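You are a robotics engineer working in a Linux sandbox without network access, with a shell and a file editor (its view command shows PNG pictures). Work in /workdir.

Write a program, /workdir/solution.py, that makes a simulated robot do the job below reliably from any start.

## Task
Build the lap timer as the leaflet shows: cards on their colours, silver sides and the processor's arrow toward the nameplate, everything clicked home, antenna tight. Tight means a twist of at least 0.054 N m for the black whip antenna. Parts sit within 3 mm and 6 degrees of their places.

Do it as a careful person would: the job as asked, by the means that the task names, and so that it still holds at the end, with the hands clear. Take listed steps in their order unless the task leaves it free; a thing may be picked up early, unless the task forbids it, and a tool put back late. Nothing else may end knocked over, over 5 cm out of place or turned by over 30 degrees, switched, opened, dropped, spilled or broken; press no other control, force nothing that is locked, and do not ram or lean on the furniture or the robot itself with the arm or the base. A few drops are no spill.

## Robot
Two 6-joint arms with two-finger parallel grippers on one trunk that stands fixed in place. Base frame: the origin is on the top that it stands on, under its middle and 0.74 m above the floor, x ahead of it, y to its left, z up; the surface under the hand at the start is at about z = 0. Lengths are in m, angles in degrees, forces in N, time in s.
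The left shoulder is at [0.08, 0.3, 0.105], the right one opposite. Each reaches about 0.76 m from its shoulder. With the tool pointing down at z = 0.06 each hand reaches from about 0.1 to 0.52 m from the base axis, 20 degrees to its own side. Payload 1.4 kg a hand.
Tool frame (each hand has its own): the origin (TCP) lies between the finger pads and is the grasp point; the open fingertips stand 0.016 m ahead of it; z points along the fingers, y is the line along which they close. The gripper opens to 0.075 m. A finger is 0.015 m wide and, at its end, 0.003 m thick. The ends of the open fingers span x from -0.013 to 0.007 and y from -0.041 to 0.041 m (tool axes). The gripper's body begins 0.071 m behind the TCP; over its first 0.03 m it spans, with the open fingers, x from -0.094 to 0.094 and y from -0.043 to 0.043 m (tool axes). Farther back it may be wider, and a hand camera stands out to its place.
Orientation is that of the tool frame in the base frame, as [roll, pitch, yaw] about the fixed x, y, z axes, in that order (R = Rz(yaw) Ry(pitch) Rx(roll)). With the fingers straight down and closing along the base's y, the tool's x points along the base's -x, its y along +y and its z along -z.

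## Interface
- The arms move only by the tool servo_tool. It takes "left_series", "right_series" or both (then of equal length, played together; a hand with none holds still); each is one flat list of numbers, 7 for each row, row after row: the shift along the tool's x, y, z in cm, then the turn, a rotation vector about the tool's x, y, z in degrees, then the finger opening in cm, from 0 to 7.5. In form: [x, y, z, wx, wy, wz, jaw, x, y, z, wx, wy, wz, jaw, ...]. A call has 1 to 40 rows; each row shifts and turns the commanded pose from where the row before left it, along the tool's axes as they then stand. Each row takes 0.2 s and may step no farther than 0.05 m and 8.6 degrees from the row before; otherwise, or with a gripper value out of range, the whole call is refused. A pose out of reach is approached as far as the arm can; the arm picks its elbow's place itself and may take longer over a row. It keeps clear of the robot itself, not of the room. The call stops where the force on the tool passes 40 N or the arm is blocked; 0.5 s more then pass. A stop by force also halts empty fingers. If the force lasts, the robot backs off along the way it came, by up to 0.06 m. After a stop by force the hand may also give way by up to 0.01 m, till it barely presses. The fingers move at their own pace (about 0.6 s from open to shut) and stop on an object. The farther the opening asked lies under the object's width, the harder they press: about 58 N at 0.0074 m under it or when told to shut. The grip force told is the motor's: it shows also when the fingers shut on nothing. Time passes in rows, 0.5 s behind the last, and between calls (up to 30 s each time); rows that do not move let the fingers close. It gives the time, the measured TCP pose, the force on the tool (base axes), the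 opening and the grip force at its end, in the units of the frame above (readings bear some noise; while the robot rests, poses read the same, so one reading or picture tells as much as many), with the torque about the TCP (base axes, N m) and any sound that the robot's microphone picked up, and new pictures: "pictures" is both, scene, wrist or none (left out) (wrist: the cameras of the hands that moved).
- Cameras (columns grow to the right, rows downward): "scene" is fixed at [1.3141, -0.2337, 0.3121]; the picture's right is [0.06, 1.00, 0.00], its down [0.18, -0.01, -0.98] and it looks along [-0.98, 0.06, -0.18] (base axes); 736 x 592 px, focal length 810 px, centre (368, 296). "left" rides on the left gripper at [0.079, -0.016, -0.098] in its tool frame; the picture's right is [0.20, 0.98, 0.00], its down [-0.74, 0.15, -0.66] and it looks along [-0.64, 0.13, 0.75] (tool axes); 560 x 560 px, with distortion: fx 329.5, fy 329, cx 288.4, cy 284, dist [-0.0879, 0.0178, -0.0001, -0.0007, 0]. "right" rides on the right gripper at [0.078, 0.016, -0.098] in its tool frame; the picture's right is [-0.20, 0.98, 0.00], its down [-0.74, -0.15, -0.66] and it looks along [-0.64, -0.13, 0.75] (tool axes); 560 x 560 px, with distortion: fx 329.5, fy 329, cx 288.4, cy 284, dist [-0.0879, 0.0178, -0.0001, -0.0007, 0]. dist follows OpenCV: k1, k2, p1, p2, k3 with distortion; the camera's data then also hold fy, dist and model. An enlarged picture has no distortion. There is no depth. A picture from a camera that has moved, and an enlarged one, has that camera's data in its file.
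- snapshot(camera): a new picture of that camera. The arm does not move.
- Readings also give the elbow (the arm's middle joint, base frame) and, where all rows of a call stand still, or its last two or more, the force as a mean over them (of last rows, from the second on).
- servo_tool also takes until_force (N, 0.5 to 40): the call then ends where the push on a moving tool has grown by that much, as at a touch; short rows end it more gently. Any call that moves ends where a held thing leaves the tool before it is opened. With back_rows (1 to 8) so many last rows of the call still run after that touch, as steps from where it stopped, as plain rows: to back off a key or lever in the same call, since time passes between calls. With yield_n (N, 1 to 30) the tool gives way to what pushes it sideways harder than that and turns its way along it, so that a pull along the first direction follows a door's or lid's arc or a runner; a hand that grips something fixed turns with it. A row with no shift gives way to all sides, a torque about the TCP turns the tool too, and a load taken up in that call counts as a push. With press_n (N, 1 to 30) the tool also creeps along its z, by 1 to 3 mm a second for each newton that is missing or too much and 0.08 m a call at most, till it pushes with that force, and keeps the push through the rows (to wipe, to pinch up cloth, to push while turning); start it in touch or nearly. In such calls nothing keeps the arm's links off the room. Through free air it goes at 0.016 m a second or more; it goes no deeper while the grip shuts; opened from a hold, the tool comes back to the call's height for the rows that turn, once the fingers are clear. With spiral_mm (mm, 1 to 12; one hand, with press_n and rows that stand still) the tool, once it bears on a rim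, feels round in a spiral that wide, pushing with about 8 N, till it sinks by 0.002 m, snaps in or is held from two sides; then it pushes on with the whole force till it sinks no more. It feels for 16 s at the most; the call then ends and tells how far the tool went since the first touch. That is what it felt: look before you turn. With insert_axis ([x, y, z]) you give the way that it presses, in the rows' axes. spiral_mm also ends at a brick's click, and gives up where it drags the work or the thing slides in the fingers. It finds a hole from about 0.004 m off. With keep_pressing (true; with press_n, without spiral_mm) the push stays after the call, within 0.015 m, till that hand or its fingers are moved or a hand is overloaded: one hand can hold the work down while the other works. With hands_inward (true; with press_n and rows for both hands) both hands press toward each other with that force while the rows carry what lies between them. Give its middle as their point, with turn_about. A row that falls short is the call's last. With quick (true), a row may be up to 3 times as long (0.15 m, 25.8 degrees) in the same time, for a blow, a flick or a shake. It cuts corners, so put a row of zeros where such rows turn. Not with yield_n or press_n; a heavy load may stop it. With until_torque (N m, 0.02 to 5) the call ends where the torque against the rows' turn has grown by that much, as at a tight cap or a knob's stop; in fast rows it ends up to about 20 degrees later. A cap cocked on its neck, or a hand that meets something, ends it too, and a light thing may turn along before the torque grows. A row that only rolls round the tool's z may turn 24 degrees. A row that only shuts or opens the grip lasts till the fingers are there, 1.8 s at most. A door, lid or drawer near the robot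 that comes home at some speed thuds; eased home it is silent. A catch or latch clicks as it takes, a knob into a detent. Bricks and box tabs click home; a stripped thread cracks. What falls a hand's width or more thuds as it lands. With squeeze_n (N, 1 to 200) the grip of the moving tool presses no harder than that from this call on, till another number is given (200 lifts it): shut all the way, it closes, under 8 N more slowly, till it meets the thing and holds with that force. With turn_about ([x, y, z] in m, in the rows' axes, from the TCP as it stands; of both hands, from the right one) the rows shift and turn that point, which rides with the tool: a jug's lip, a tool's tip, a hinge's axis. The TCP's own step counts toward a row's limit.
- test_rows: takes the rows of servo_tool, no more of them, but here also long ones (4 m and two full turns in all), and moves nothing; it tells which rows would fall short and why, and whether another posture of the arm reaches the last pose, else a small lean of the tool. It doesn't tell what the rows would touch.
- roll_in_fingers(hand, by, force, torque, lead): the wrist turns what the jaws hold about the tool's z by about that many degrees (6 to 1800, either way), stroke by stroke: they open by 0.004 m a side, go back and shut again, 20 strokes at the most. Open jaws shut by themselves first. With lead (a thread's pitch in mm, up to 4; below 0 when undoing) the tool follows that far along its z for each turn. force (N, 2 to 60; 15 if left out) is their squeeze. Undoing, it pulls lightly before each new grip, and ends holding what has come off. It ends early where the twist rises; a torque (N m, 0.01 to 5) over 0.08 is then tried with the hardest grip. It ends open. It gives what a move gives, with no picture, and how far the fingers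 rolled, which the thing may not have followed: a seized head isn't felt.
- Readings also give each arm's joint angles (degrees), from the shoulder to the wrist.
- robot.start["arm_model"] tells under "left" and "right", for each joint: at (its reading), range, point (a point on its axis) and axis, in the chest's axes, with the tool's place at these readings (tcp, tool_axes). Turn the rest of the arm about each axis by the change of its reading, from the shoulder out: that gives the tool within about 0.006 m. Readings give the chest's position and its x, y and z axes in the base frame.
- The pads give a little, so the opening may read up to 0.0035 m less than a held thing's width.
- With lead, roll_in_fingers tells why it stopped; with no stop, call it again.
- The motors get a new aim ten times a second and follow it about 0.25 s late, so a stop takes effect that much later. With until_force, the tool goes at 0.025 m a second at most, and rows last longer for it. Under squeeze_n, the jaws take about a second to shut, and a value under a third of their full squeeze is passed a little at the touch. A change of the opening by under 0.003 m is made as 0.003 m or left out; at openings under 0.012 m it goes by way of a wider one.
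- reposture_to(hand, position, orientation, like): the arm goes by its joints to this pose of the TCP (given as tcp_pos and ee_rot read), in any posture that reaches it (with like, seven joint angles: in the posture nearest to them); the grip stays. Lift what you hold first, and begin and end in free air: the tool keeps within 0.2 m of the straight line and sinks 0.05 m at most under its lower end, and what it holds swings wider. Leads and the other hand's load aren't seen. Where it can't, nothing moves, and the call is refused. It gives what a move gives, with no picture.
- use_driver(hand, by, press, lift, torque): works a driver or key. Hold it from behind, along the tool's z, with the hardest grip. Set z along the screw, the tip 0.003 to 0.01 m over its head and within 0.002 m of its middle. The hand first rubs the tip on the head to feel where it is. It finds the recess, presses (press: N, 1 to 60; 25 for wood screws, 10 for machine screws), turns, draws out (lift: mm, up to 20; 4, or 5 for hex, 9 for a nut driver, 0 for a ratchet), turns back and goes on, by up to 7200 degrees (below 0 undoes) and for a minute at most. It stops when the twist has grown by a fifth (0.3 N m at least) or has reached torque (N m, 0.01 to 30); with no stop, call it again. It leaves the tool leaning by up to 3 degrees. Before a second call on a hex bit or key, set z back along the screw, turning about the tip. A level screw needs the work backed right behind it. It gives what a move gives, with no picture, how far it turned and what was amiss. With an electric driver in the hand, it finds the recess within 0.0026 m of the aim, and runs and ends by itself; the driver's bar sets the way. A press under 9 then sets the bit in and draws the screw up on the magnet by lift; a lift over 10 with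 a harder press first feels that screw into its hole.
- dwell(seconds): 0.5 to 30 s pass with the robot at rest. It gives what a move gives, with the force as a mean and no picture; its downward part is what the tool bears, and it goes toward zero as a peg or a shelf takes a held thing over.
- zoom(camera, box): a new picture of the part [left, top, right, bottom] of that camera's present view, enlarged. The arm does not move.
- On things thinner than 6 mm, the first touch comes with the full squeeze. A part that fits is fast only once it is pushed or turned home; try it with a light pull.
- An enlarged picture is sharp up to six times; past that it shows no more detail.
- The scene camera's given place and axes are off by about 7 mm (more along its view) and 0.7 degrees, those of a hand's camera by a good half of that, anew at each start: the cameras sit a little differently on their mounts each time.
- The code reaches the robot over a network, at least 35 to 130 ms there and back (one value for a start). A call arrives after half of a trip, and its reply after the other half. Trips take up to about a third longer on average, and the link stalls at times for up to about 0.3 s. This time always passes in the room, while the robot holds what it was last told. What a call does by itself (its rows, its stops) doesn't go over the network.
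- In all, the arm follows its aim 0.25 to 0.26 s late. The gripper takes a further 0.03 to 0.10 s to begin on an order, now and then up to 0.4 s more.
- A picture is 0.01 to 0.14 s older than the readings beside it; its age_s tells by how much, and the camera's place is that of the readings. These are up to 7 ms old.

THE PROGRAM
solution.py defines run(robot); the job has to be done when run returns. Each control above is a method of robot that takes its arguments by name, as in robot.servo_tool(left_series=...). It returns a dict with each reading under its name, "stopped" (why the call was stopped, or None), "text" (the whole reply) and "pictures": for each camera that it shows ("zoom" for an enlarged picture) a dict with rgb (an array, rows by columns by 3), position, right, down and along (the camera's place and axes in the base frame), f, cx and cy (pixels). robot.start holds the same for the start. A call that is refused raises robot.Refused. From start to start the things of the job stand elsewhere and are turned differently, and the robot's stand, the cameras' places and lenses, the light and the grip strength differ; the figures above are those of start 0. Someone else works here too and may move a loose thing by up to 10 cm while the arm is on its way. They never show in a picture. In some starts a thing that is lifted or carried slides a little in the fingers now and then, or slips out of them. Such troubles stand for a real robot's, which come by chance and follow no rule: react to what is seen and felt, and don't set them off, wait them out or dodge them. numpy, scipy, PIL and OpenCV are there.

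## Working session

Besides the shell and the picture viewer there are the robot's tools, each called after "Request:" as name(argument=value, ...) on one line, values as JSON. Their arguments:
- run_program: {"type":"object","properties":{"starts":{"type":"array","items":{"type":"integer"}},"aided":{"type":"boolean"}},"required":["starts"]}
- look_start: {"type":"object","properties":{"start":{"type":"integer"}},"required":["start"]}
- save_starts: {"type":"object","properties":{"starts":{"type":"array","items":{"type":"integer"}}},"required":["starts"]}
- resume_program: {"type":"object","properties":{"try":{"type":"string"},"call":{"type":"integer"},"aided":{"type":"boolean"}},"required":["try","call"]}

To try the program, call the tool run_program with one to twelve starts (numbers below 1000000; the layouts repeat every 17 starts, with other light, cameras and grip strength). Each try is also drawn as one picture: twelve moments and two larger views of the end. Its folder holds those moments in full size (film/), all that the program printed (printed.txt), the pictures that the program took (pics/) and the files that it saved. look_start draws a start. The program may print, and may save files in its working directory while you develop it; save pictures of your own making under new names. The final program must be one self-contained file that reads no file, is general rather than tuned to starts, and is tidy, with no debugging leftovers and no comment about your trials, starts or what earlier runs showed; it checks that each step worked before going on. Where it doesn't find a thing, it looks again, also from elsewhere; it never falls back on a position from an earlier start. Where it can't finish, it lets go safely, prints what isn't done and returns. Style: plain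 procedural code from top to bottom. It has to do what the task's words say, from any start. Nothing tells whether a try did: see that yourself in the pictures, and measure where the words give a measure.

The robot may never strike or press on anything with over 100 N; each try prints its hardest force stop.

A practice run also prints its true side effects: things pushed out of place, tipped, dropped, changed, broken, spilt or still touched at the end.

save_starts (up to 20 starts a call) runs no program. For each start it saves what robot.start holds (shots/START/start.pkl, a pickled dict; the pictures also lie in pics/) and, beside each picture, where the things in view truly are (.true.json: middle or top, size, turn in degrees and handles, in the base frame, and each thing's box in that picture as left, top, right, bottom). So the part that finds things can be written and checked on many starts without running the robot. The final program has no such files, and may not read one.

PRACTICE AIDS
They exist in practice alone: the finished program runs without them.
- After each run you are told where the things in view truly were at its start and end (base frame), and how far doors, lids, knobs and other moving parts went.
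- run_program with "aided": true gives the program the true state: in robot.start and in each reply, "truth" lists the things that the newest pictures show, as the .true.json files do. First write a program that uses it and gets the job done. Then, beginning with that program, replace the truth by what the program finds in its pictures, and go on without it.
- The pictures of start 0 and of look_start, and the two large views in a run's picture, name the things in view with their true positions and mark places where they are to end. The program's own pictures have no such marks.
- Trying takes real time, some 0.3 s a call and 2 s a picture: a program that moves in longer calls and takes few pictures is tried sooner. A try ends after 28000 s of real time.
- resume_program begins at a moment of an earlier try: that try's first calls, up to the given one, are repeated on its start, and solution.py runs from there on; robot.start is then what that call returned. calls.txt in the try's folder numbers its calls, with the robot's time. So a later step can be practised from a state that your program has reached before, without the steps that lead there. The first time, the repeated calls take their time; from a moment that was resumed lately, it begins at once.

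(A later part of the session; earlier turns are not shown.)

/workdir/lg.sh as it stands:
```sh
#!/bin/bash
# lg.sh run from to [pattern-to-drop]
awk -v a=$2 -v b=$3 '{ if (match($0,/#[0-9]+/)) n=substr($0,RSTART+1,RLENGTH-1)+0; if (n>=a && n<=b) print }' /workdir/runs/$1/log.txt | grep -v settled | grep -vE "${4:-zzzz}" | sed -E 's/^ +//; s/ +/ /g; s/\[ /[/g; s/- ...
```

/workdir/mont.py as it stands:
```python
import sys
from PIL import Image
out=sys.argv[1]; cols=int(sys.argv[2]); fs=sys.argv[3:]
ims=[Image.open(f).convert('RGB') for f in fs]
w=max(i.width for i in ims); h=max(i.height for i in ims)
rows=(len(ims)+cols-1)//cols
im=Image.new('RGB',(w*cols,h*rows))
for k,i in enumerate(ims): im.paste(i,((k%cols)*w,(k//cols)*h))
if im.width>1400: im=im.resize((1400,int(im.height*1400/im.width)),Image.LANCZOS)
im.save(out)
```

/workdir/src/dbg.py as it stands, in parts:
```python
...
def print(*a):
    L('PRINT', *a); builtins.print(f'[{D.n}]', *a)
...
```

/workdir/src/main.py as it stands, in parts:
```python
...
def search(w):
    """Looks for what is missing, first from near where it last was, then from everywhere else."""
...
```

View /workdir/pics/m.png

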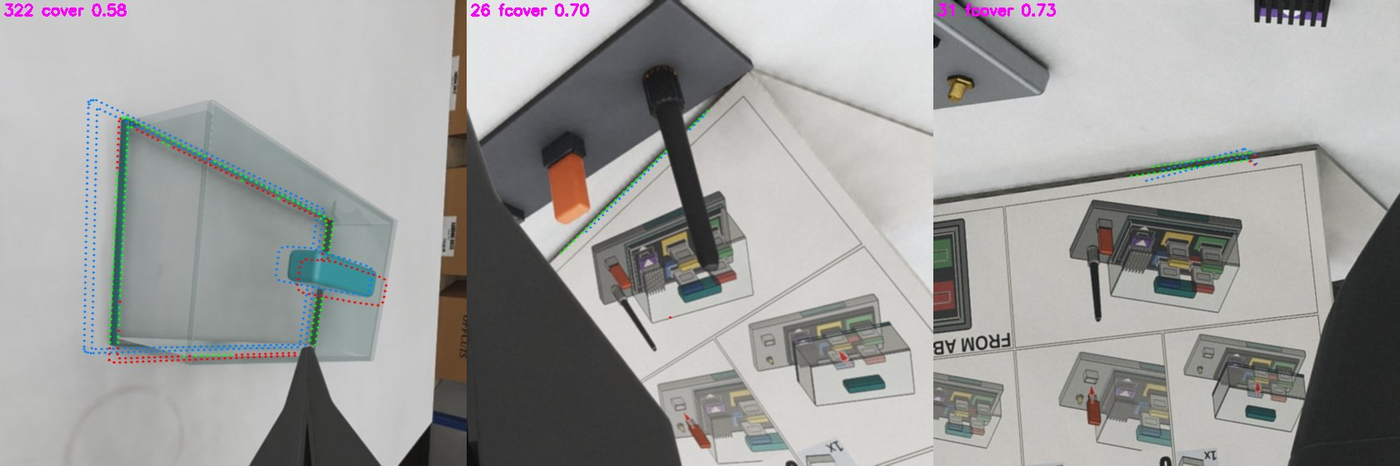

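```bash
cd /workdir; ./lg.sh 025_start3 313 369 | grep -v "^>[tlc]" | cut -c1-170 | head -80
```

```text
#313 look cover d2 dr0.15 q 0.86 OK [0.7 0 1.1 0.1 -0.5 0.2] | inbase est [-23.2 -0.1 51.4] true [-23 -0.6 51 ] yaw 0.2/-180.0 tilt 0.4/0
PRINT The cover is home.
>move_part ('log stick', True) @313
>plan_move log stick 
grasp [2.6 0 48.7] lean 15 z[-2.6 0 -9.7] w9 -> base (81,-26,18 h0 s0)
>grip log stick 
#314 t328 2r [3.2 -0.6 -24.7 -2.1 -5.6 -0.1] j25 -> (296,-203,148 h179 s176) g24.4 F[-0.7 -0.9 -2.4] Mz0.04 sl11 
#315 t333 22r [-233.4 198 60.9 -14.1 -10.7 -93.2] j25 -> (324,99,151 h-87 s160) g24.4 F[-4.4 -5.4 -3.3] Mz-0.05 sl3 
#316 t334 2r [15.1 0.2 49.9 -4.1 5.2 1 ] j25 -> (326,101,98 h-88 s166) g24.4 F[5.9 8.5 2.5] Mz0.00 sl1 
#317 t335 2r [0.6 0.9 -0.9 0 -0.3 0.1] j25 -> (324,100,96 h-88 s166) g24.4 F[2.4 3.5 0.6] Mz-0.01 sl2 
#318 look parts stand d5 dr1.00 q 0.61 0.79 OK [-7.5 -6.9 4 -1.2 0.8 -0.7] | err [8.3 -12.1 0 ] yaw -2.5 tilt 0.0/0
#319 look log stick d2 dr0.15 q 0.69 0.79 OK [-0.8 -0.2 2.5 -0.1 -0.2 0 ] | err [8.2 -11.9 1.3] yaw -2.5 tilt 0.3/0
#320 t337 3r [-9.4 2.4 15.8 -0.7 -1 1.1] j25 -> (321,111,90 h-89 s164) g24.4 F[-0.6 -1 0 ] Mz0.02 sl3 
#321 look log stick d1 dr0.23 q 0.80 OK [-1.3 -2.1 -0.5 0 0.1 0 ] | err [8.1 -11.9 1.1] yaw -2.5 tilt 0.2/0
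#322 t339 5r [0.3 1.4 30.6 -0.8 0.4 0 ] j25 -> (317,119,59 h-89 s165) g24.4 F[-4.3 -7.1 -1.8] Mz-0.04 sl10 
#323 look log stick d1 dr0.30 q 0.59 0.59 OK [-0.7 -0.9 -0.5 0.6 0 0.1] | err [7.9 -11.9 1 ] yaw -2.5 tilt 0.5/0
#324 t340 1r [0 0 0 0 0 0] j0 -> (317,119,58 h-89 s165) g8.0 F[-0.8 -3.3 -0.5] Mz0.01 sl11 
#325 t341 5r [-4.1 1.1 -15.4 0 0 0 ] j0 -> (317,119,74 h-89 s164) g8.0 F[-1.4 -2.6 -1.4] Mz-0.01 sl4 
#326 t343 3r [-3.9 1 -14.3 0.8 -1.2 -0.3] j0 -> (317,119,83 h-89 s164) g8.0 F[-1 -3.2 -1.8] Mz0.00 sl3 
#327 look log stick d2 dr0.30 q 0.62 0.62 OK [0.1 0.8 0 0.1 0.1 -0.1] | inbase est [-34.5 -323.9 56.9] true [-46.8 -333.2 55 ] yaw 93.2/93.0 tilt 1.2/1
>plan_move log stick 
grasp [3.4 0.8 46.2] lean 15 z[-2.6 -0.1 -9.7] w9 -> base (81,-26,18 h0 s0)
>put log stick 
#328 t344 5r [10.1 26 -76.6 2.1 -3.3 -0.8] j0 -> (297,87,156 h-88 s161) g8.0 F[-2.1 -3.2 -2.3] Mz0.01 sl5 
#329 t350 23r [296.2 -77.6 -35.6 21.2 -1 91.5] j0 -> (150,-199,108 h178 s165) g8.0 F[1 2.5 2.7] Mz0.05 sl17 
#330 t351 5r [-39.4 32.6 -4.9 3 2.9 0 ] j0 -> (186,-170,122 h177 s169) g8.0 F[-2.6 -1.2 -2.9] Mz-0.04 sl17 
#331 t352 2r [-2.1 1.6 -1.9 -0.2 0 -0.6] j0 -> (188,-169,124 h178 s168) g8.0 F[-0.7 0.3 -1.1] Mz-0.02 sl17 
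#332 look base d5 dr1.00 q 0.32 0.71 OK [-6.5 15.8 -2.3 0.6 0.7 0.5] | err [7.4 -6.3 -0.1] yaw -1.9 tilt 0.0/0
#333 look log stick d2 dr0.15 q 0.68 0.68 OK [0 0 0 0 0 0] | inbase est [85.6 -41 101.5] true [84.3 -40.5 100 ] yaw -0.4/0.0 tilt 0.7/2
#334 t354 5r [1.1 -14.9 26.3 0.4 -0.3 -0.6] j0 -> (193,-183,100 h178 s168) g8.0 F[0.7 0.3 0.8] Mz-0.01 sl23 
#335 look base d1 dr0.28 q 0.69 0.69 OK [-0.8 -0.5 0.3 -0.1 0.4 0 ] | err [7.4 -6.2 -0.1] yaw -1.9 tilt 0.0/0
#335 look log stick d2 dr0.15 q 0.68 0.68 OK [0 0 0 0 0 0] | inbase est [80 -25.8 77.6] true [78.6 -25.4 76 ] yaw 0.0/0.0 tilt 0.5/1
#336 t356 4r [5.2 -0.4 18.5 0 -0.5 0 ] j0 -> (191,-183,80 h178 s168) g8.0 F[0.3 0.8 -0.1] Mz0.01 sl27 
#337 look base d1 dr0.23 q 0.64 0.65 OK [0.3 -0.6 0.1 0 0.1 0.1] | err [7.3 -6 -0.1] yaw -1.8 tilt 0.0/0
#337 look log stick d2 dr0.15 q 0.65 0.65 OK [0 0 0 0 0 0] | inbase est [81.3 -24.7 58 ] true [80.6 -24.4 56 ] yaw -0.0/0.0 tilt 0.5/1
#338 t358 2r [0.9 1.1 4.5 0.1 -0.4 -0.1] j0 -> (192,-182,76 h178 s167) g8.0 F[0 -0.8 0.6] Mz-0.01 sl28 
#339 look base d1 dr0.18 q 0.65 0.65 OK [0 0 -0.1 0 0 0.1] | err [7.3 -6 -0.1] yaw -1.8 tilt 0.0/0
#339 look log stick d2 dr0.15 q 0.73 0.73 OK [0 0 0 0 0 0] | inbase est [80.6 -25.8 53.9] true [79.6 -25.4 52 ] yaw -0.1/0.0 tilt 0.2/1
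#340 t360 2r [0.7 0.2 1.3 0.1 0.1 -0.2] j0 -> (192,-181,75 h178 s167) g8.0 F[0 -0.4 0.6] Mz0.05 sl29 
#341 look base d1 dr0.16 q 0.68 0.68 OK [0.3 -0.3 -0.1 0 0 0.1] | err [7.2 -5.9 -0.1] yaw -1.7 tilt 0.0/0
#341 look log stick d2 dr0.15 q 0.67 0.67 OK [0 0 0 0 0 0] | inbase est [80.7 -27.1 53.1] true [79.6 -26.4 52 ] yaw -0.1/0.0 tilt 0.4/1
#342 t361 2r [0.6 -1 1.4 0.2 0.3 -0.2] j0 -> (192,-182,74 h179 s168) g8.0 F[0.5 -0.8 0.1] Mz0.00 sl29 
#343 look base d1 dr0.17 q 0.69 0.69 OK [-0.1 0.1 -0.2 0 0 -0.1] | err [7.2 -5.9 -0.1] yaw -1.7 tilt 0.0/0
#343 look log stick d2 dr0.15 q 0.62 0.62 OK [0 0 0 0 0 0] | inbase est [81.3 -26.2 50.9] true [79.6 -26.4 49 ] yaw -0.1/0.0 tilt 0.4/1
#344 t363 4r [1.1 -0.4 6.3 -0.4 0.1 0 ] j0 -> (191,-182,72 h179 s168) g8.0 F[0.5 1.4 5.5] Mz-0.06 sl29 
#345 t364 1r [-0.6 0 -4.7 0.1 0.3 -0.3] j0 -> (191,-182,72 h179 s168) g8.0 F[-1.2 0.1 0.5] Mz-0.01 sl29 
#346 t365 1r [0 0 0 0 0 0] j22 -> (191,-182,72 h179 s168) g22.0 F[0.8 0.8 0.1] Mz-0.03 sl29 
#347 t366 4r [0.8 0.1 -18 0 0 0 ] j22 -> (187,-183,86 h179 s168) g22.0 F[-0.1 -0.2 -1 ] Mz0.02 sl25 
#348 t367 3r [-1.9 0.3 -23.7 0 0 0 ] j22 -> (182,-183,110 h179 s168) g22.0 F[-1 -1.3 -1.6] Mz0.05 sl19 
#349 look base d5 dr0.34 q 0.70 0.70 OK [-0.4 1 -0.1 0.1 0.1 -0.2] | err [7.5 -6.6 -0.1] yaw -2.0 tilt 0.0/0
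#350 look log stick d2 dr0.15 q 0.09 0.09 FAIL [0 0 0 0 0 0] | inbase est [81.8 -26.1 49.4] true [90.6 -25.6 45 ] yaw 0.4/0.0 tilt 0.3/27
#351 look log stick d6 dr0.15 q 0.07 0.35 FAIL [0 0 0 0 0 0] | inbase est [81.8 -26.1 49.4] true [90.6 -25.6 45 ] yaw 0.4/0.0 tilt 0.3/27
PRINT log stick: the log stick is not where it was
>back_off 
#352 t369 1r [0 0 0 0 0 0] j22 -> (182,-183,110 h179 s168) g22.0 F[-1.4 -0.9 -2 ] Mz-0.01 sl19 
#353 t371 4r [0.8 0 -18 0 0 0 ] j22 -> (179,-183,128 h179 s168) g22.0 F[-0.6 0.1 -1.6] Mz0.00 sl15 
#354 t372 3r [-1.9 0.3 -23.8 0 0 0 ] j22 -> (175,-184,152 h179 s168) g22.0 F[0.2 -0.2 -0.5] Mz0.03 sl9 
>search @354
#355 t374 8r [28.7 30.4 -11.8 -7.1 10.8 -59.9] j0 -> (135,-168,160 h-121 s178) g0.0 F[-2.4 -0.7 -4 ] Mz-0.06 sl3 
#356 t375 2r [0.4 2 0.4 -0.4 -0.2 -0.5] j0 -> (133,-167,160 h-121 s178) g0.0 F[0.6 0 -0.6] Mz-0.03 sl3 
#357 look card stand d4 dr1.00 q 0.34 0.78 OK [3.4 7.7 2.2 0.3 0.1 0.8] | err [6.6 -6.8 -0.7] yaw -2.0 tilt 0.0/0
#358 look base d4 dr0.15 q 0.47 0.64 OK [9 3.4 -0.6 0.2 -0.1 -0.1] | err [-0.8 -9.2 -0.1] yaw -2.0 tilt 0.0/0
#359 look leaflet d4 dr0.15 q 0.57 0.57 OK [0.2 -0.4 -1 -0.1 0 0.5] | err [-0.9 -17.1 -0.5] yaw -1.3 tilt 0.0/0
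#363 find log stick q 0.00 0.00 0.00 0.00 0.20 0.20 0.24 0.24 0.00 0.00 0.00 0.00 
#364 t379 7r [2.1 -110.8 -3.8 0.8 -1.5 40 ] j0 -> (205,-247,160 h-160 s177) g0.0 F[-0.9 1.6 0.7] Mz-0.06 sl3 
#365 t380 2r [1.6 -1 0.1 0 0.1 0.4] j0 -> (206,-249,160 h-160 s177) g0.0 F[1 0.5 0.8] Mz-0.04 sl3 
#366 look base d4 dr1.00 q 0.56 0.58 OK [-6.4 -6.3 -1.5 -0.5 0.3 -0.7] | err [0.8 -7.5 -0.1] yaw -2.4 tilt 0.0/0
#368 find log stick q 0.56 0.55 0.55 0.56 FOUND (167,-162,9 h104 s95) | err [2.4 19.1 -38 ] yaw -77.3 tilt 95.3/27
>move_part ('log stick', True) @368
>plan_move log stick 
PRINT log stick: no way to move the log stick
>back_off 
>move_part ('log stick', True) @368
>plan_move log stick 
PRINT log stick: no way to move the log stick
>back_off 
>move_part ('log stick', True) @368
>plan_move log stick 
PRINT log stick: no way to move the log stick
>back_off 
```

```bash
cd /workdir; ./lg.sh 025_start6 186 305 | grep -v "^>[tlc]" | grep -vE "look (base|card stand)" | cut -c1-150 | sed -E 's/ Mz[-0-9.]+//; s/inbase //' | head -110
```

```text
#186 look yellow card d1 dr0.16 q 0.91 OK [0 -0.1 -0.2 0 0 0 ] | err [0.2 -5.5 0.1] yaw 0.5 tilt 0.2/0
#187 t199 1r [0 0 0 0 0 0] j0 -> (138,-67,50 h163 s155) g7.0 F[1 0.2 1.2] sl26 
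#188 t201 5r [6.7 -0.2 -14.5 0 0 0 ] j0 -> (137,-68,62 h163 s155) g7.0 F[0.6 -0.5 -1.6] sl23 
#189 t202 3r [6.2 -0.3 -13.6 0 0 0 ] j0 -> (136,-67,76 h163 s155) g7.0 F[0.7 0.5 0.4] sl20 
#190 look yellow card d2 dr0.27 q 0.85 OK [0 0 0 0 0 0] | est [-178.2 -255.2 51.2] true [-181.5 -258.2 51 ] yaw 73.6/73.0 tilt 0.3/0
>plan_move yellow card 
grasp [3.1 -0.3 39.3] lean 23 z[-3.9 0 -9.2] w8 -> base (-24,-19,24 h0 s0)
>put yellow card 
#191 t203 2r [8 1.9 -20 -5 -2.5 -2.2] j0 -> (138,-66,99 h165 s157) g7.0 F[-1.6 -0.8 -2.8] sl20 
#192 t207 14r [-189.7 42.6 -154 -33.8 -9.8 64.6] j0 -> (303,-221,175 h95 s155) g7.0 F[-1.6 2.2 -2.8] sl16 
#193 t209 7r [-29.5 60.3 49.8 11.8 1.8 5.6] j0 -> (368,-228,127 h89 s155) g7.0 F[-3.1 0.4 -0.2] sl15 
#194 t210 2r [-1.1 1 2.5 0.1 -0.5 -0.4] j0 -> (369,-227,126 h89 s155) g7.0 F[-1 -0.9 0 ] sl15 
#196 look yellow card d2 dr0.15 q 0.46 0.46 OK [0 0 0 0 0 0] | est [-23.2 -18.7 106.1] true [-23.7 -18.4 106 ] yaw 0.5/0.0 tilt 1.6/1
#197 t212 5r [-10.3 0.6 26.7 0.4 -1.5 0.8] j0 -> (368,-226,97 h89 s157) g7.0 F[0.7 -1.9 0.2] sl21 
#198 look yellow card d2 dr0.15 q 0.40 0.40 OK [0 0 0 0 0 0] | est [-24.3 -19.8 76.5] true [-24.7 -19.4 77 ] yaw 0.0/-1.0 tilt 0.2/0
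#199 t214 4r [-7.6 1.4 17 0.1 0.1 0 ] j0 -> (370,-226,80 h89 s157) g7.0 F[0.7 -0.6 0 ] sl25 
#200 look yellow card d2 dr0.15 q 0.42 0.42 FAIL [0 0 0 0 0 0] | est [-24.5 -16.8 60.3] true [-24.7 -17.4 60 ] yaw -0.0/-1.0 tilt 0.3/0
#201 look yellow card d2 dr0.15 q 0.64 0.64 OK [0 0 0 0 0 0] | est [-24.5 -16.9 60.3] true [-24.7 -17.4 60 ] yaw -0.0/-1.0 tilt 0.3/0
#202 t216 2r [-3.5 -1.8 6.8 0.2 0.2 0.1] j0 -> (368,-226,73 h88 s157) g7.0 F[-1 0 1.4] sl26 
#203 look yellow card d2 dr0.15 q 0.51 0.51 OK [0 0 0 0 0 0] | est [-24.8 -19.3 52.6] true [-24.7 -19.4 53 ] yaw -0.0/-1.0 tilt 0.3/1
#204 t218 2r [-1.1 0.2 0.4 -0.2 0.1 -0.1] j0 -> (369,-227,71 h89 s157) g7.0 F[0.2 0.3 1.1] sl27 
#205 look yellow card d2 dr0.15 q 0.51 0.51 OK [-0.1 -0.1 0 0 0 0 ] | est [-24.9 -19 50.9] true [-24.7 -19.4 51 ] yaw 0.4/0.0 tilt 0.1/0
#206 t219 2r [-0.8 0 -0.2 -0.1 -0.1 0.4] j0 -> (369,-227,69 h88 s157) g7.0 F[1.2 -0.2 0.1] sl27 
#207 look yellow card d2 dr0.15 q 0.56 0.56 OK [0 0 0 0 0 0] | est [-24.4 -18.8 49 ] true [-24.7 -18.4 49 ] yaw 0.1/-1.0 tilt 0.1/0
#208 t221 3r [-2.4 0 4.6 0 -0.1 0.1] j0 -> (369,-228,67 h88 s157) g7.0 F[1.2 -0.1 2.2] sl28 
#209 t222 1r [1.3 -1.3 -2.7 -0.3 0.1 -0.1] j0 -> (368,-228,67 h89 s157) g7.0 F[2.3 0.3 1.4] sl28 
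#210 t223 1r [0 0 0 0 0 0] j21 -> (368,-228,67 h89 s157) g21.1 F[2.1 0.9 1.8] sl28 
#211 t224 4r [0 -0.5 -18 0 0 0 ] j21 -> (365,-235,81 h88 s157) g21.1 F[0.2 0.7 -0.8] sl24 
#212 t226 3r [4.8 -0.7 -23 0 0 0 ] j21 -> (365,-240,105 h88 s157) g21.1 F[-0.8 1 -1.6] sl18 
#214 look yellow card d2 dr0.15 q 0.46 0.47 OK [0.3 1.7 -0.1 0 0.1 0.9] | est [-24.3 -20.2 47 ] true [-18.7 -19.3 46 ] yaw 0.9/-1.0 tilt 0.3/20
>press_home ('yellow card',) @214
>grip yellow card 
#215 t227 2r [11.4 -1.6 -26.1 -5.5 -0.9 -2.3] j24 -> (364,-241,133 h91 s157) g23.9 F[-0.9 -0.2 -2.1] sl18 
#216 t229 4r [10.4 3.3 24.3 5.7 -22.5 1.1] j24 -> (370,-225,114 h90 s179) g23.9 F[-5.8 -1.4 -2.6] sl13 
#217 t230 2r [0.8 -1.2 2.1 0.4 -0.4 0 ] j24 -> (368,-224,113 h90 s178) g23.9 F[-1.5 -0.2 -0.2] sl13 
#219 look yellow card d2 dr0.15 q 0.45 0.44 FAIL [0 0 0 0 0 0] | est [-24.3 -20.2 47 ] true [-18.7 -19.3 46 ] yaw 0.9/-1.0 tilt 0.3/20
#220 look yellow card d6 dr0.15 q 0.44 0.65 OK [1.8 1.7 6.8 -1.8 2.5 -1.4] | est [-22.2 -18.5 53.6] true [-18.7 -19.3 46 ] yaw -0.5/-1.0 tilt 3
#221 t232 3r [-5.1 2.9 16.7 1.6 2.7 0.5] j24 -> (370,-228,97 h89 s176) g23.9 F[1.2 0.3 1 ] sl16 
#222 look yellow card d1 dr0.26 q 0.58 0.58 OK [1 0.4 0.1 -0.4 0.1 -0.3] | est [-22.1 -18.3 53.6] true [-18.7 -19.3 46 ] yaw -0.7/-1.0 tilt 3.5
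#223 t234 4r [-1.7 1.5 22 0.6 0.4 -0.1] j24 -> (370,-230,75 h88 s176) g23.9 F[0.8 0.3 0.2] sl20 
#224 look yellow card d1 dr0.25 q 0.48 0.53 OK [-0.5 -0.2 -1 -0.3 0 -0.2] | est [-22.2 -18.3 53.3] true [-18.7 -19.3 46 ] yaw -0.8/-1.0 tilt 3.
#225 t235 2r [1.1 0.2 2 0.6 0.1 0 ] j24 -> (370,-229,72 h89 s175) g23.9 F[-1.1 0.2 0.2] sl20 
#226 look yellow card d1 dr0.18 q 0.50 0.50 OK [-0.3 -0.4 -0.3 -0.3 0.1 0 ] | est [-22.2 -18.2 53.2] true [-18.7 -19.3 46 ] yaw -0.8/-1.0 tilt 
#227 t236 1r [0 0 0 0 0 0] j0 -> (370,-228,72 h89 s175) g7.0 F[-0.7 0.2 0.7] sl20 
#228 t239 8r [0 0 0 0 0 0] j0 {'press_n': 4} -> (370,-229,72 h89 s175) g7.0 F[-0.7 -0.7 5.2] sl20 
#229 t241 8r [0 0 0 0 0 0] j0 {'press_n': 10} -> (370,-228,72 h89 s175) g7.0 F[2.5 -0.4 11.2] sl21 
#230 t243 8r [0 0 0 0 0 0] j0 {'press_n': 16} -> (369,-228,71 h89 s175) g7.0 F[1.7 -0.9 15.7] sl21 
#231 t245 8r [0 0 0 0 0 0] j0 {'press_n': 22} -> (369,-228,71 h89 s176) g7.0 F[-0.6 -2.6 20.7] sl22 
#232 t248 8r [0 0 0 0 0 0] j0 {'press_n': 28} -> (368,-229,68 h89 s175) g7.0 F[-2.1 -4 26.5] sl24 
#233 t250 8r [0 0 0 0 0 0] j0 {'press_n': 1} -> (369,-229,71 h89 s175) g7.0 F[-5.3 -2.6 7.7] sl22 
#234 t252 6r [1.1 -0.7 -15.9 0 0 0 ] j0 -> (369,-229,73 h89 s175) g7.0 F[-5.7 -1.3 -0.4] sl21 
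#235 t253 3r [0.9 -0.9 -14.9 0 0 0 ] j0 -> (371,-229,84 h89 s175) g7.0 F[-1.8 -0.8 0.1] sl18 
#236 look yellow card d2 dr0.33 q 0.49 0.49 OK [-0.9 -0.8 -0.4 -0.2 0.6 0.2] | est [-22.3 -16.1 65.2] true [-17.7 -16.3 58 ] yaw -0.5/-2.0 tilt
PRINT yellow card: the yellow card has not clicked
>back_off 
#237 t255 5r [1.2 -1.4 -19.9 0 0 0 ] j0 -> (371,-227,101 h89 s174) g7.0 F[0.9 -1 -0.9] sl13 
>move_part ('yellow card', True) @237
>plan_move yellow card 
grasp [1.4 -2 38.8] lean 2 z[-0.1 0.3 -10 ] w8 -> base (-24,-19,24 h0 s0)
>put yellow card 
#238 t256 2r [1.2 -3.9 -16.3 -4.7 -2.9 -0.5] j0 -> (370,-228,121 h89 s180) g7.0 F[1.3 0.5 1.4] sl13 
#239 t257 2r [1.7 -2 3.1 0.2 0.4 0.2] j0 -> (367,-227,118 h89 s180) g7.0 F[0.6 0.2 -2.2] sl14 
#241 look yellow card d2 dr0.15 q 0.48 0.48 OK [0 0 0 0 0 0] | est [-24.1 -19.1 98 ] true [-19.7 -19.3 92 ] yaw -0.3/0.0 tilt 0.3/17
#242 t259 4r [-0.3 0 20.5 -0.2 0.1 -0.3] j0 -> (366,-226,99 h90 s180) g7.0 F[-2.8 -0.3 -1.4] sl18 
#243 look yellow card d2 dr0.15 q 0.44 0.44 OK [0 0 0 0 0 0] | est [-24.1 -20 79.3] true [-19.6 -21.3 73 ] yaw -0.1/0.0 tilt 0.6/17
#244 t261 4r [-0.4 0.7 21.5 -0.5 0.2 -0.1] j0 -> (367,-226,80 h89 s179) g7.0 F[-0.8 0.2 0.5] sl22 
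#245 look yellow card d2 dr0.15 q 0.51 0.51 OK [0 0 0 0 0 0] | est [-24.5 -18.4 60.2] true [-20.7 -19.4 54 ] yaw -0.0/0.0 tilt 0.4/18
#246 t262 2r [-0.6 -0.6 7.4 0.4 0.2 0 ] j0 -> (367,-226,71 h90 s179) g7.0 F[-0.3 0.5 0.4] sl22 
#247 look yellow card d2 dr0.15 q 0.51 0.51 OK [0 0 0 0 0 0] | est [-24.8 -18.7 51.9] true [-20.7 -19.4 46 ] yaw 0.4/1.0 tilt 0.2/18
#248 t264 2r [-0.9 -0.3 0.1 0.2 0.1 0.4] j0 -> (367,-227,71 h89 s179) g7.0 F[-1.2 -0.2 2 ] sl22 
#249 look yellow card d2 dr0.15 q 0.52 0.51 OK [0 0 0 0 0 0] | est [-24.8 -18.7 51.9] true [-20.7 -19.4 46 ] yaw 0.3/0.0 tilt 0.2/18
#250 t266 2r [-0.8 -0.2 1.1 0.2 0 0.3] j0 -> (367,-227,71 h89 s179) g7.0 F[-0.2 1.4 3.3] sl22 
#251 look yellow card d2 dr0.15 q 0.55 0.55 OK [0 0 0 0 0 0] | est [-24.6 -18.7 51.9] true [-20.7 -19.4 46 ] yaw 0.2/0.0 tilt 0.3/18
#252 t267 2r [-0.6 -0.3 1.6 0.1 -0.3 0.2] j0 -> (367,-227,71 h89 s179) g7.0 F[0.9 -0.3 4.3] sl22 
#253 look yellow card d2 dr0.15 q 0.56 0.56 OK [0 0 0 0 0 0] | est [-24.6 -18.7 51.9] true [-20.7 -19.4 46 ] yaw 0.1/0.0 tilt 0.3/18
#254 t269 2r [-0.6 -0.3 1.6 0.1 -0.3 0.1] j0 -> (367,-227,71 h89 s179) g7.0 F[2.3 1.1 5.1] sl22 
#255 look yellow card d2 dr0.15 q 0.53 0.53 OK [0 0 0 0 0 0] | est [-24.6 -18.7 52 ] true [-20.7 -19.4 46 ] yaw 0.1/0.0 tilt 0.3/18
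#256 t270 2r [-0.5 -0.3 1.6 0.1 -0.3 0.1] j0 -> (367,-227,71 h89 s179) g7.0 F[0.8 1.2 5.2] sl22 
#257 look yellow card d2 dr0.15 q 0.57 0.57 OK [0 0 0 0 0 0] | est [-24.6 -18.7 51.9] true [-20.7 -19.4 46 ] yaw 0.1/0.0 tilt 0.3/18
#258 t273 4r [-0.6 -0.4 8.1 0.1 -0.3 0 ] j0 -> (367,-227,71 h89 s178) g7.0 F[0.7 -0.2 9.2] sl22 
#259 t274 2r [1.3 -1.2 -7.9 -0.7 0.3 -0.1] j0 -> (366,-226,71 h89 s178) g7.0 F[1.5 0.1 4.5] sl22 
>press_home ('yellow card',) @259
#260 t276 8r [0 0 0 0 0 0] j0 {'press_n': 4} -> (366,-226,71 h89 s178) g7.0 F[1.2 -0.1 6.6] sl22 
#261 t278 8r [0 0 0 0 0 0] j0 {'press_n': 10} -> (366,-226,71 h89 s178) g7.0 F[1.2 -0.6 10.9] sl22 
#262 t280 8r [0 0 0 0 0 0] j0 {'press_n': 16} -> (366,-226,70 h89 s177) g7.0 F[0 -1.2 16.3] sl22 
#263 t282 8r [0 0 0 0 0 0] j0 {'press_n': 22} -> (365,-226,70 h89 s176) g7.0 F[-4.1 -1.3 20.9] sl22 
#264 t285 8r [0 0 0 0 0 0] j0 {'press_n': 28} -> (364,-226,67 h89 s176) g7.0 F[-3.8 -3.4 27.4] sl22 
#265 t287 8r [0 0 0 0 0 0] j0 {'press_n': 1} -> (365,-226,71 h89 s177) g7.0 F[-4.6 -2.3 8.1] sl22 
#266 t289 5r [0.6 0.8 -16 0 0 0 ] j0 -> (366,-226,73 h89 s178) g7.0 F[-3.6 -0.5 0.2] sl22 
#267 t290 3r [0.3 0.5 -15 0 0 0 ] j0 -> (363,-228,85 h89 s179) g7.0 F[1.1 -0.3 0 ] sl22 
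#268 look yellow card d2 dr0.36 q 0.38 0.42 FAIL [0 0 0 0 0 0] | est [-23.8 -22.3 66.7] true [-17.6 -23.3 60 ] yaw -0.2/-1.0 tilt 1.5/18
#269 look yellow card d5 dr0.36 q 0.49 0.49 OK [0.2 -0.1 0.9 1 -0.9 0.5] | est [-23.8 -22.6 67.6] true [-17.6 -23.3 60 ] yaw 0.3/-1.0 tilt 1.8/
PRINT yellow card: the yellow card has not clicked
>back_off 
#270 t292 5r [0.2 0.2 -20 0 0 0 ] j0 -> (363,-227,102 h89 s179) g7.0 F[-1 -0.1 -2 ] sl18 
>move_part ('yellow card', True) @270
>plan_move yellow card 
grasp [1.9 -2.2 37.2] lean 3 z[-0.5 0.4 -10 ] w8 -> base (-24,-19,24 h0 s0)
>put yellow card 
#271 t293 1r [-1.5 5 -15.2 -0.8 1.8 0.4] j0 -> (367,-228,115 h88 s178) g7.0 F[5.4 0.4 1 ] sl16 
#272 t294 2r [-0.1 0.3 -1.8 0.1 0.5 0.1] j0 -> (368,-228,118 h88 s178) g7.0 F[-0.8 -0.4 -0.1] sl15 
#274 look yellow card d2 dr0.15 q 0.49 0.49 OK [0 0 0 0 0 0] | est [-22.7 -18 100.6] true [-18.7 -18.3 93 ] yaw 0.1/-1.0 tilt 0.5/19
#275 t296 4r [0.3 -1.2 23.1 0.4 0.3 0.1] j0 -> (367,-228,98 h88 s177) g7.0 F[0.2 -0.9 0.5] sl20 
#276 look yellow card d2 dr0.15 q 0.50 0.50 OK [0 0 0 0 0 0] | est [-22.4 -18.9 80.3] true [-18.6 -20.3 73 ] yaw -0.2/-1.0 tilt 0.1/19
#277 t298 4r [0.6 -0.4 22.6 0 0.1 -0.2] j0 -> (368,-228,76 h88 s177) g7.0 F[0.7 -0.4 0.8] sl22 
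#278 look yellow card d2 dr0.15 q 0.45 0.45 OK [0 0 0 0 0 0] | est [-22.6 -17.1 58.5] true [-18.7 -18.3 51 ] yaw -0.4/-1.0 tilt 0.1/19
#279 t300 2r [1.1 -2 5.7 0.1 0.1 -0.4] j0 -> (367,-226,72 h88 s177) g7.0 F[0.5 -0.5 1.4] sl22 
#280 look yellow card d2 dr0.15 q 0.55 0.55 OK [0 0 0 0 0 0] | est [-24 -18.2 53.8] true [-19.7 -19.3 46 ] yaw 0.1/-1.0 tilt 0.3/20
#281 t301 2r [0 -0.8 2 -0.1 -0.3 0.1] j0 -> (367,-226,72 h89 s177) g7.0 F[1.3 -0.2 4.1] sl22 
#282 look yellow card d2 dr0.15 q 0.55 0.55 OK [0 0 0 0 0 0] | est [-24 -18.3 53.8] true [-19.7 -19.3 46 ] yaw 0.1/-1.0 tilt 0.3/20
```

```bash
cd /workdir; R=runs/025_start6; python3 mont.py pics/m.png 3 $R/v0207_yellowcard2.jpg $R/v0213_base.jpg $R/v0214_yellowcard.jpg $R/v0220_yellowcard.jpg runs/025_start3/v0343_logstick2.jpg runs/025_start3/v0351_logstick.jpg
```

```text
(no output)
```

View /workdir/pics/m.png

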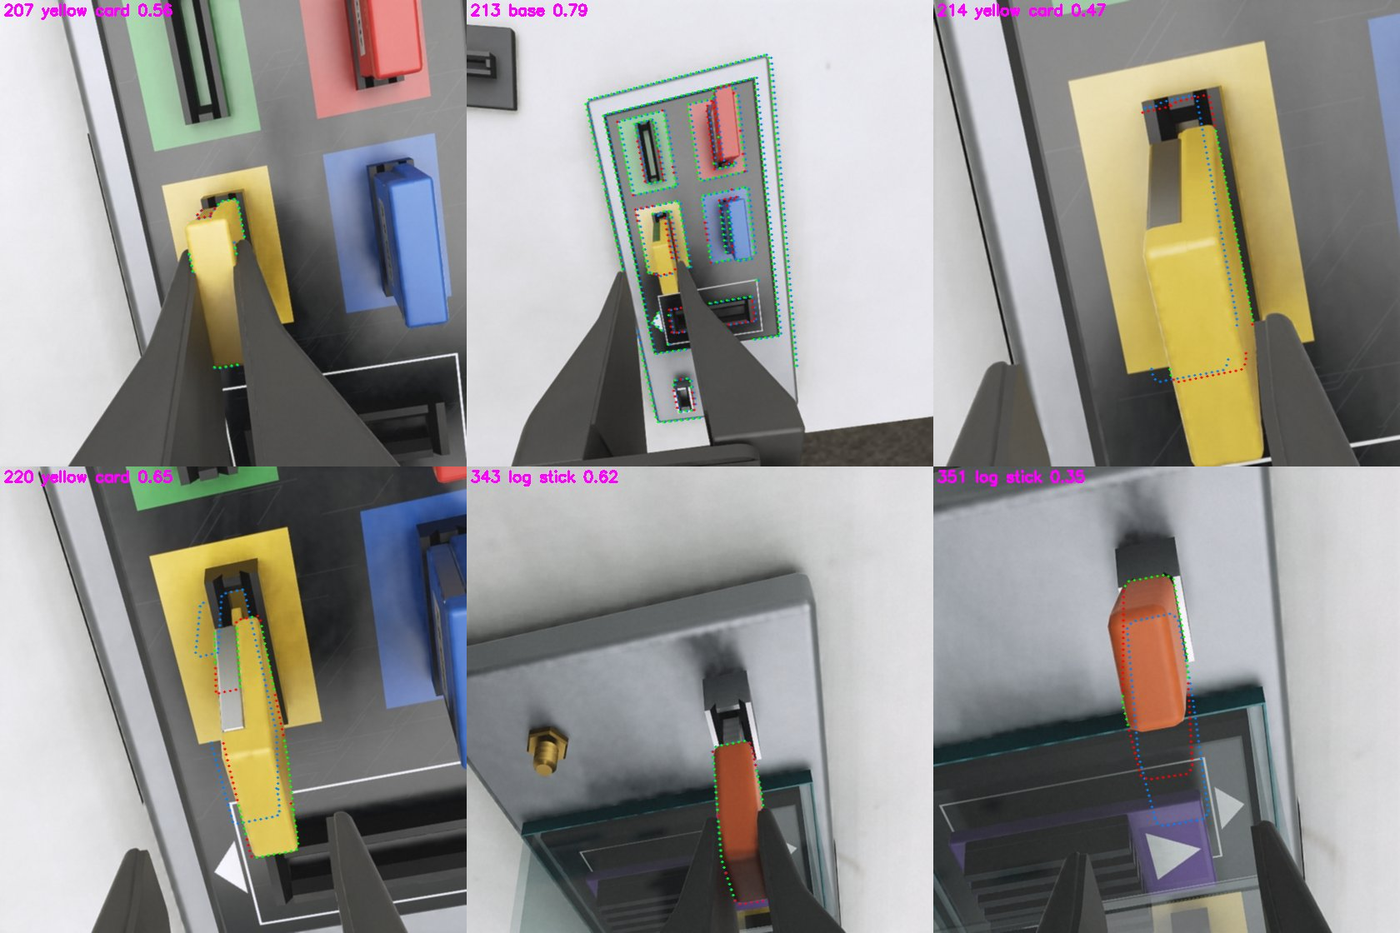

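```bash
cd /workdir; cat > pr.py <<'E'
import re,sys
for run in sys.argv[1:]:
    L=open(f'/workdir/runs/{run}/log.txt').read().split('\n')
    for i,l in enumerate(L):
        if l.startswith('>press_home'):
            name=l.split("'")[1]
            # last look of this part before pressing
            j=i
            while 'press_n' not in L[j] and j<len(L)-1: j+=1
            k=j
            while f'look {name}' not in L[k]: k-=1
            m=re.search(r'est \[(.*?)\] true \[(.*?)\] yaw (\S+) tilt (\S+)',L[k]); 
            k0=k
            while '->' not in L[k0] or '#' not in L[k0]: k0-=1
            z0=int(re.search(r'-> \(\S+?,\S+?,(\d+)',L[k0]).group(1)); out=[]
            while k<len(L) and not re.search(r'>let_go|>lift|PRINT',L[k]):
                g=re.search(r"j\d+ (\{'press_n': (\d+).*\})? ?-> \(\S+?,\S+?,(\d+).*F\[(.*?)\]",L[k])
                if g:
                    F=[float(x) for x in g.group(4).split()]
                    out.append(f"{g.group(2) or '-'}:{int(g.group(3))-z0}({F[2]:.0f}){'S' if 'snap' in L[k] else ''}")
                k+=1
            print(run[4:],name[:6],'|',' '.join(m.group(1).split()),'|',' '.join(m.group(2).split()),m.group(4),'|',' '.join(out))
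E
python3 pr.py 025_start{1,2,3,4,5}
```

```text
start1 red ca | -70.2 19. 50.9 | -69.8 19.3 51. 0.2/1 | -:-4(3) -:-4(-2) 4:-5(5) 10:-6(9) 16:-9(15)S 1:-9(5)
start1 blue c | -23.8 19.1 49.6 | -23. 19.3 50. 0.2/0 | -:-2(2) -:-2(2) 4:-3(7) 10:-8(9)S 1:-7(5)
start1 yellow | -24.2 -18.7 52.5 | -22.9 -19. 52. 0.1/1 | -:-4(2) -:-4(-2) 4:-6(5) 10:-10(9)S 1:-10(5)
start1 green  | -69.8 -18.9 49.8 | -69.7 -19. 50. 0.2/0 | -:-3(2) -:-3(-1) 4:-5(4) 10:-9(9)S 1:-9(5)
start1 proces | 26.2 0.1 45.2 | 25.6 -0.2 46. 0.2/0 | -:-9(-0) -:-10(0) 4:-12(7) 10:-12(10) 16:-13(17) 22:-14(20)S 1:-14(8)
start2 red ca | -70.2 19. 51.4 | -70.7 18.9 52. 0.2/0 | -:-4(3) -:-4(2) 4:-5(5) 10:-7(9) 16:-11(16)S 1:-10(6)
start2 blue c | -23.6 18.9 50.3 | -23.9 19. 50. 0.5/2 | -:-3(2) -:-3(-1) 4:-6(5) 10:-10(9)S 1:-9(5)
start2 yellow | -23.8 -18.7 51.9 | -24.2 -18.4 52. 0.1/0 | -:-4(2) -:-4(-1) 4:-7(6) 10:-11(9)S 1:-10(5)
start2 green  | -69.6 -18.5 51.1 | -69.7 -19. 52. 0.1/0 | -:-3(1) -:-3(2) 4:-6(3) 10:-10(9)S 1:-10(6)
start2 proces | 25.7 -0.1 44.3 | 24.7 -0.6 45. 0.4/1 | -:-9(-0) -:-9(0) 4:-10(7) 10:-11(11) 16:-12(15) 22:-13(21)S 1:-12(5)
start3 red ca | -69.9 19.1 50. | -69.7 19.2 50. 0.2/0 | -:-3(2) -:-2(-1) 4:-4(5) 10:-9(9)S 1:-8(5)
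start3 blue c | -24.2 18.6 50.7 | -22.7 18.4 53. 0.3/0 | -:-3(0) -:-2(-1) 4:-8(6) 10:-11(8)S 1:-11(6)
start3 yellow | -23.7 -19.2 49.8 | -24.3 -19.6 49. 0.2/0 | -:-3(2) -:-2(-0) 4:-3(5) 10:-8(11)S 1:-8(5)
start3 green  | -69.6 -19.2 50.2 | -69.3 -18.8 51. 0.2/0 | -:-4(2) -:-4(-2) 4:-6(5) 10:-9(10)S 1:-9(5)
start3 proces | 25.9 0.2 44.8 | 26. 0.5 46. 0.3/0 | -:-8(0) -:-9(-0) 4:-11(8) 10:-11(13) 16:-11(18) 22:-12(23)S 1:-12(8)
start3 cover | -22.7 -0.2 61.2 | -23. -0.6 60. 0.1/0 | -:-7(0) -:-7(-3) 4:-8(6) 10:-8(11) 16:-9(15) 22:-10(21)S 1:-9(6)
start4 red ca | -70.4 19.3 50.1 | -69.7 19.4 50. 0.1/3 | -:-4(0) -:-3(0) 4:-4(3) 10:-9(9)S 1:-8(6)
start4 blue c | -24.1 19.3 50.9 | -24. 19.5 51. 0.2/1 | -:-5(0) -:-5(2) 4:-6(5) 10:-6(9) 16:-7(16) 22:-11(20)S 1:-10(8)
start4 yellow | -23.8 -18.8 52. | -24.7 -19. 51. 0.1/3 | -:-5(2) -:-5(2) 4:-6(4) 10:-8(10) 16:-10(16)S 1:-10(7)
start4 green  | -70.3 -18.9 53.2 | -70.4 -19.1 52. 0.4/2 | -:-5(4) -:-5(1) 4:-6(6) 10:-8(9) 16:-11(15)S 1:-10(7)
start4 proces | 26. 0.4 42.2 | 26.5 0.4 43. 0.2/1 | -:-5(2) -:-5(-1) 4:-8(6) 10:-8(11) 16:-9(16) 22:-10(21)S 1:-9(6)
start4 cover | -23.3 -0.6 63.2 | -23.5 -0.9 61. 0.3/0 | -:-9(4) -:-8(2) 4:-9(6) 10:-9(10) 16:-10(15) 22:-11(21) 28:-13(25)S 1:-12(7)
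start4 log st | 81.4 -26.3 52.3 | 81.8 -25.6 50. 0.1/1 | -:-3(4) -:-3(1) 4:-5(5) 10:-7(11) 16:-11(17)S 1:-10(6)
start5 red ca | -70. 19.3 50.1 | -70.4 19.4 50. 0.0/3 | -:-2(2) -:-2(-1) 4:-3(6) 10:-3(10) 16:-4(16) 22:-6(20) 28:-7(26) 1:-4(9)
start5 red ca | -69.7 19.4 51.4 | -69.5 19.7 51. 0.1/3 | -:-4(3) -:-3(0) 4:-6(5) 10:-7(11) 16:-10(17)S 1:-9(7)
start5 blue c | -23.8 19.3 50.6 | -24.8 19.2 50. 0.3/2 | -:-3(4) -:-3(2) 4:-4(5) 10:-6(10) 16:-7(17) 22:-11(22)S 1:-9(8)
start5 yellow | -24. -18.3 49.7 | -23.9 -18.8 49. 0.0/2 | -:-1(5) -:-1(-1) 4:-2(5) 10:-4(10) 16:-8(15)S 1:-7(6)
start5 green  | -69.8 -19.8 50. | -70.5 -18.9 49. 0.0/1 | -:-2(1) -:-1(1) 4:-4(4) 10:-6(7) 16:-9(15)S 1:-9(7)
start5 proces | 25.7 0.8 42. | 25.7 0.7 43. 0.1/1 | -:-5(0) -:-4(-1) 4:-9(6) 10:-9(11) 16:-10(16) 22:-12(22)S 1:-11(6)
```

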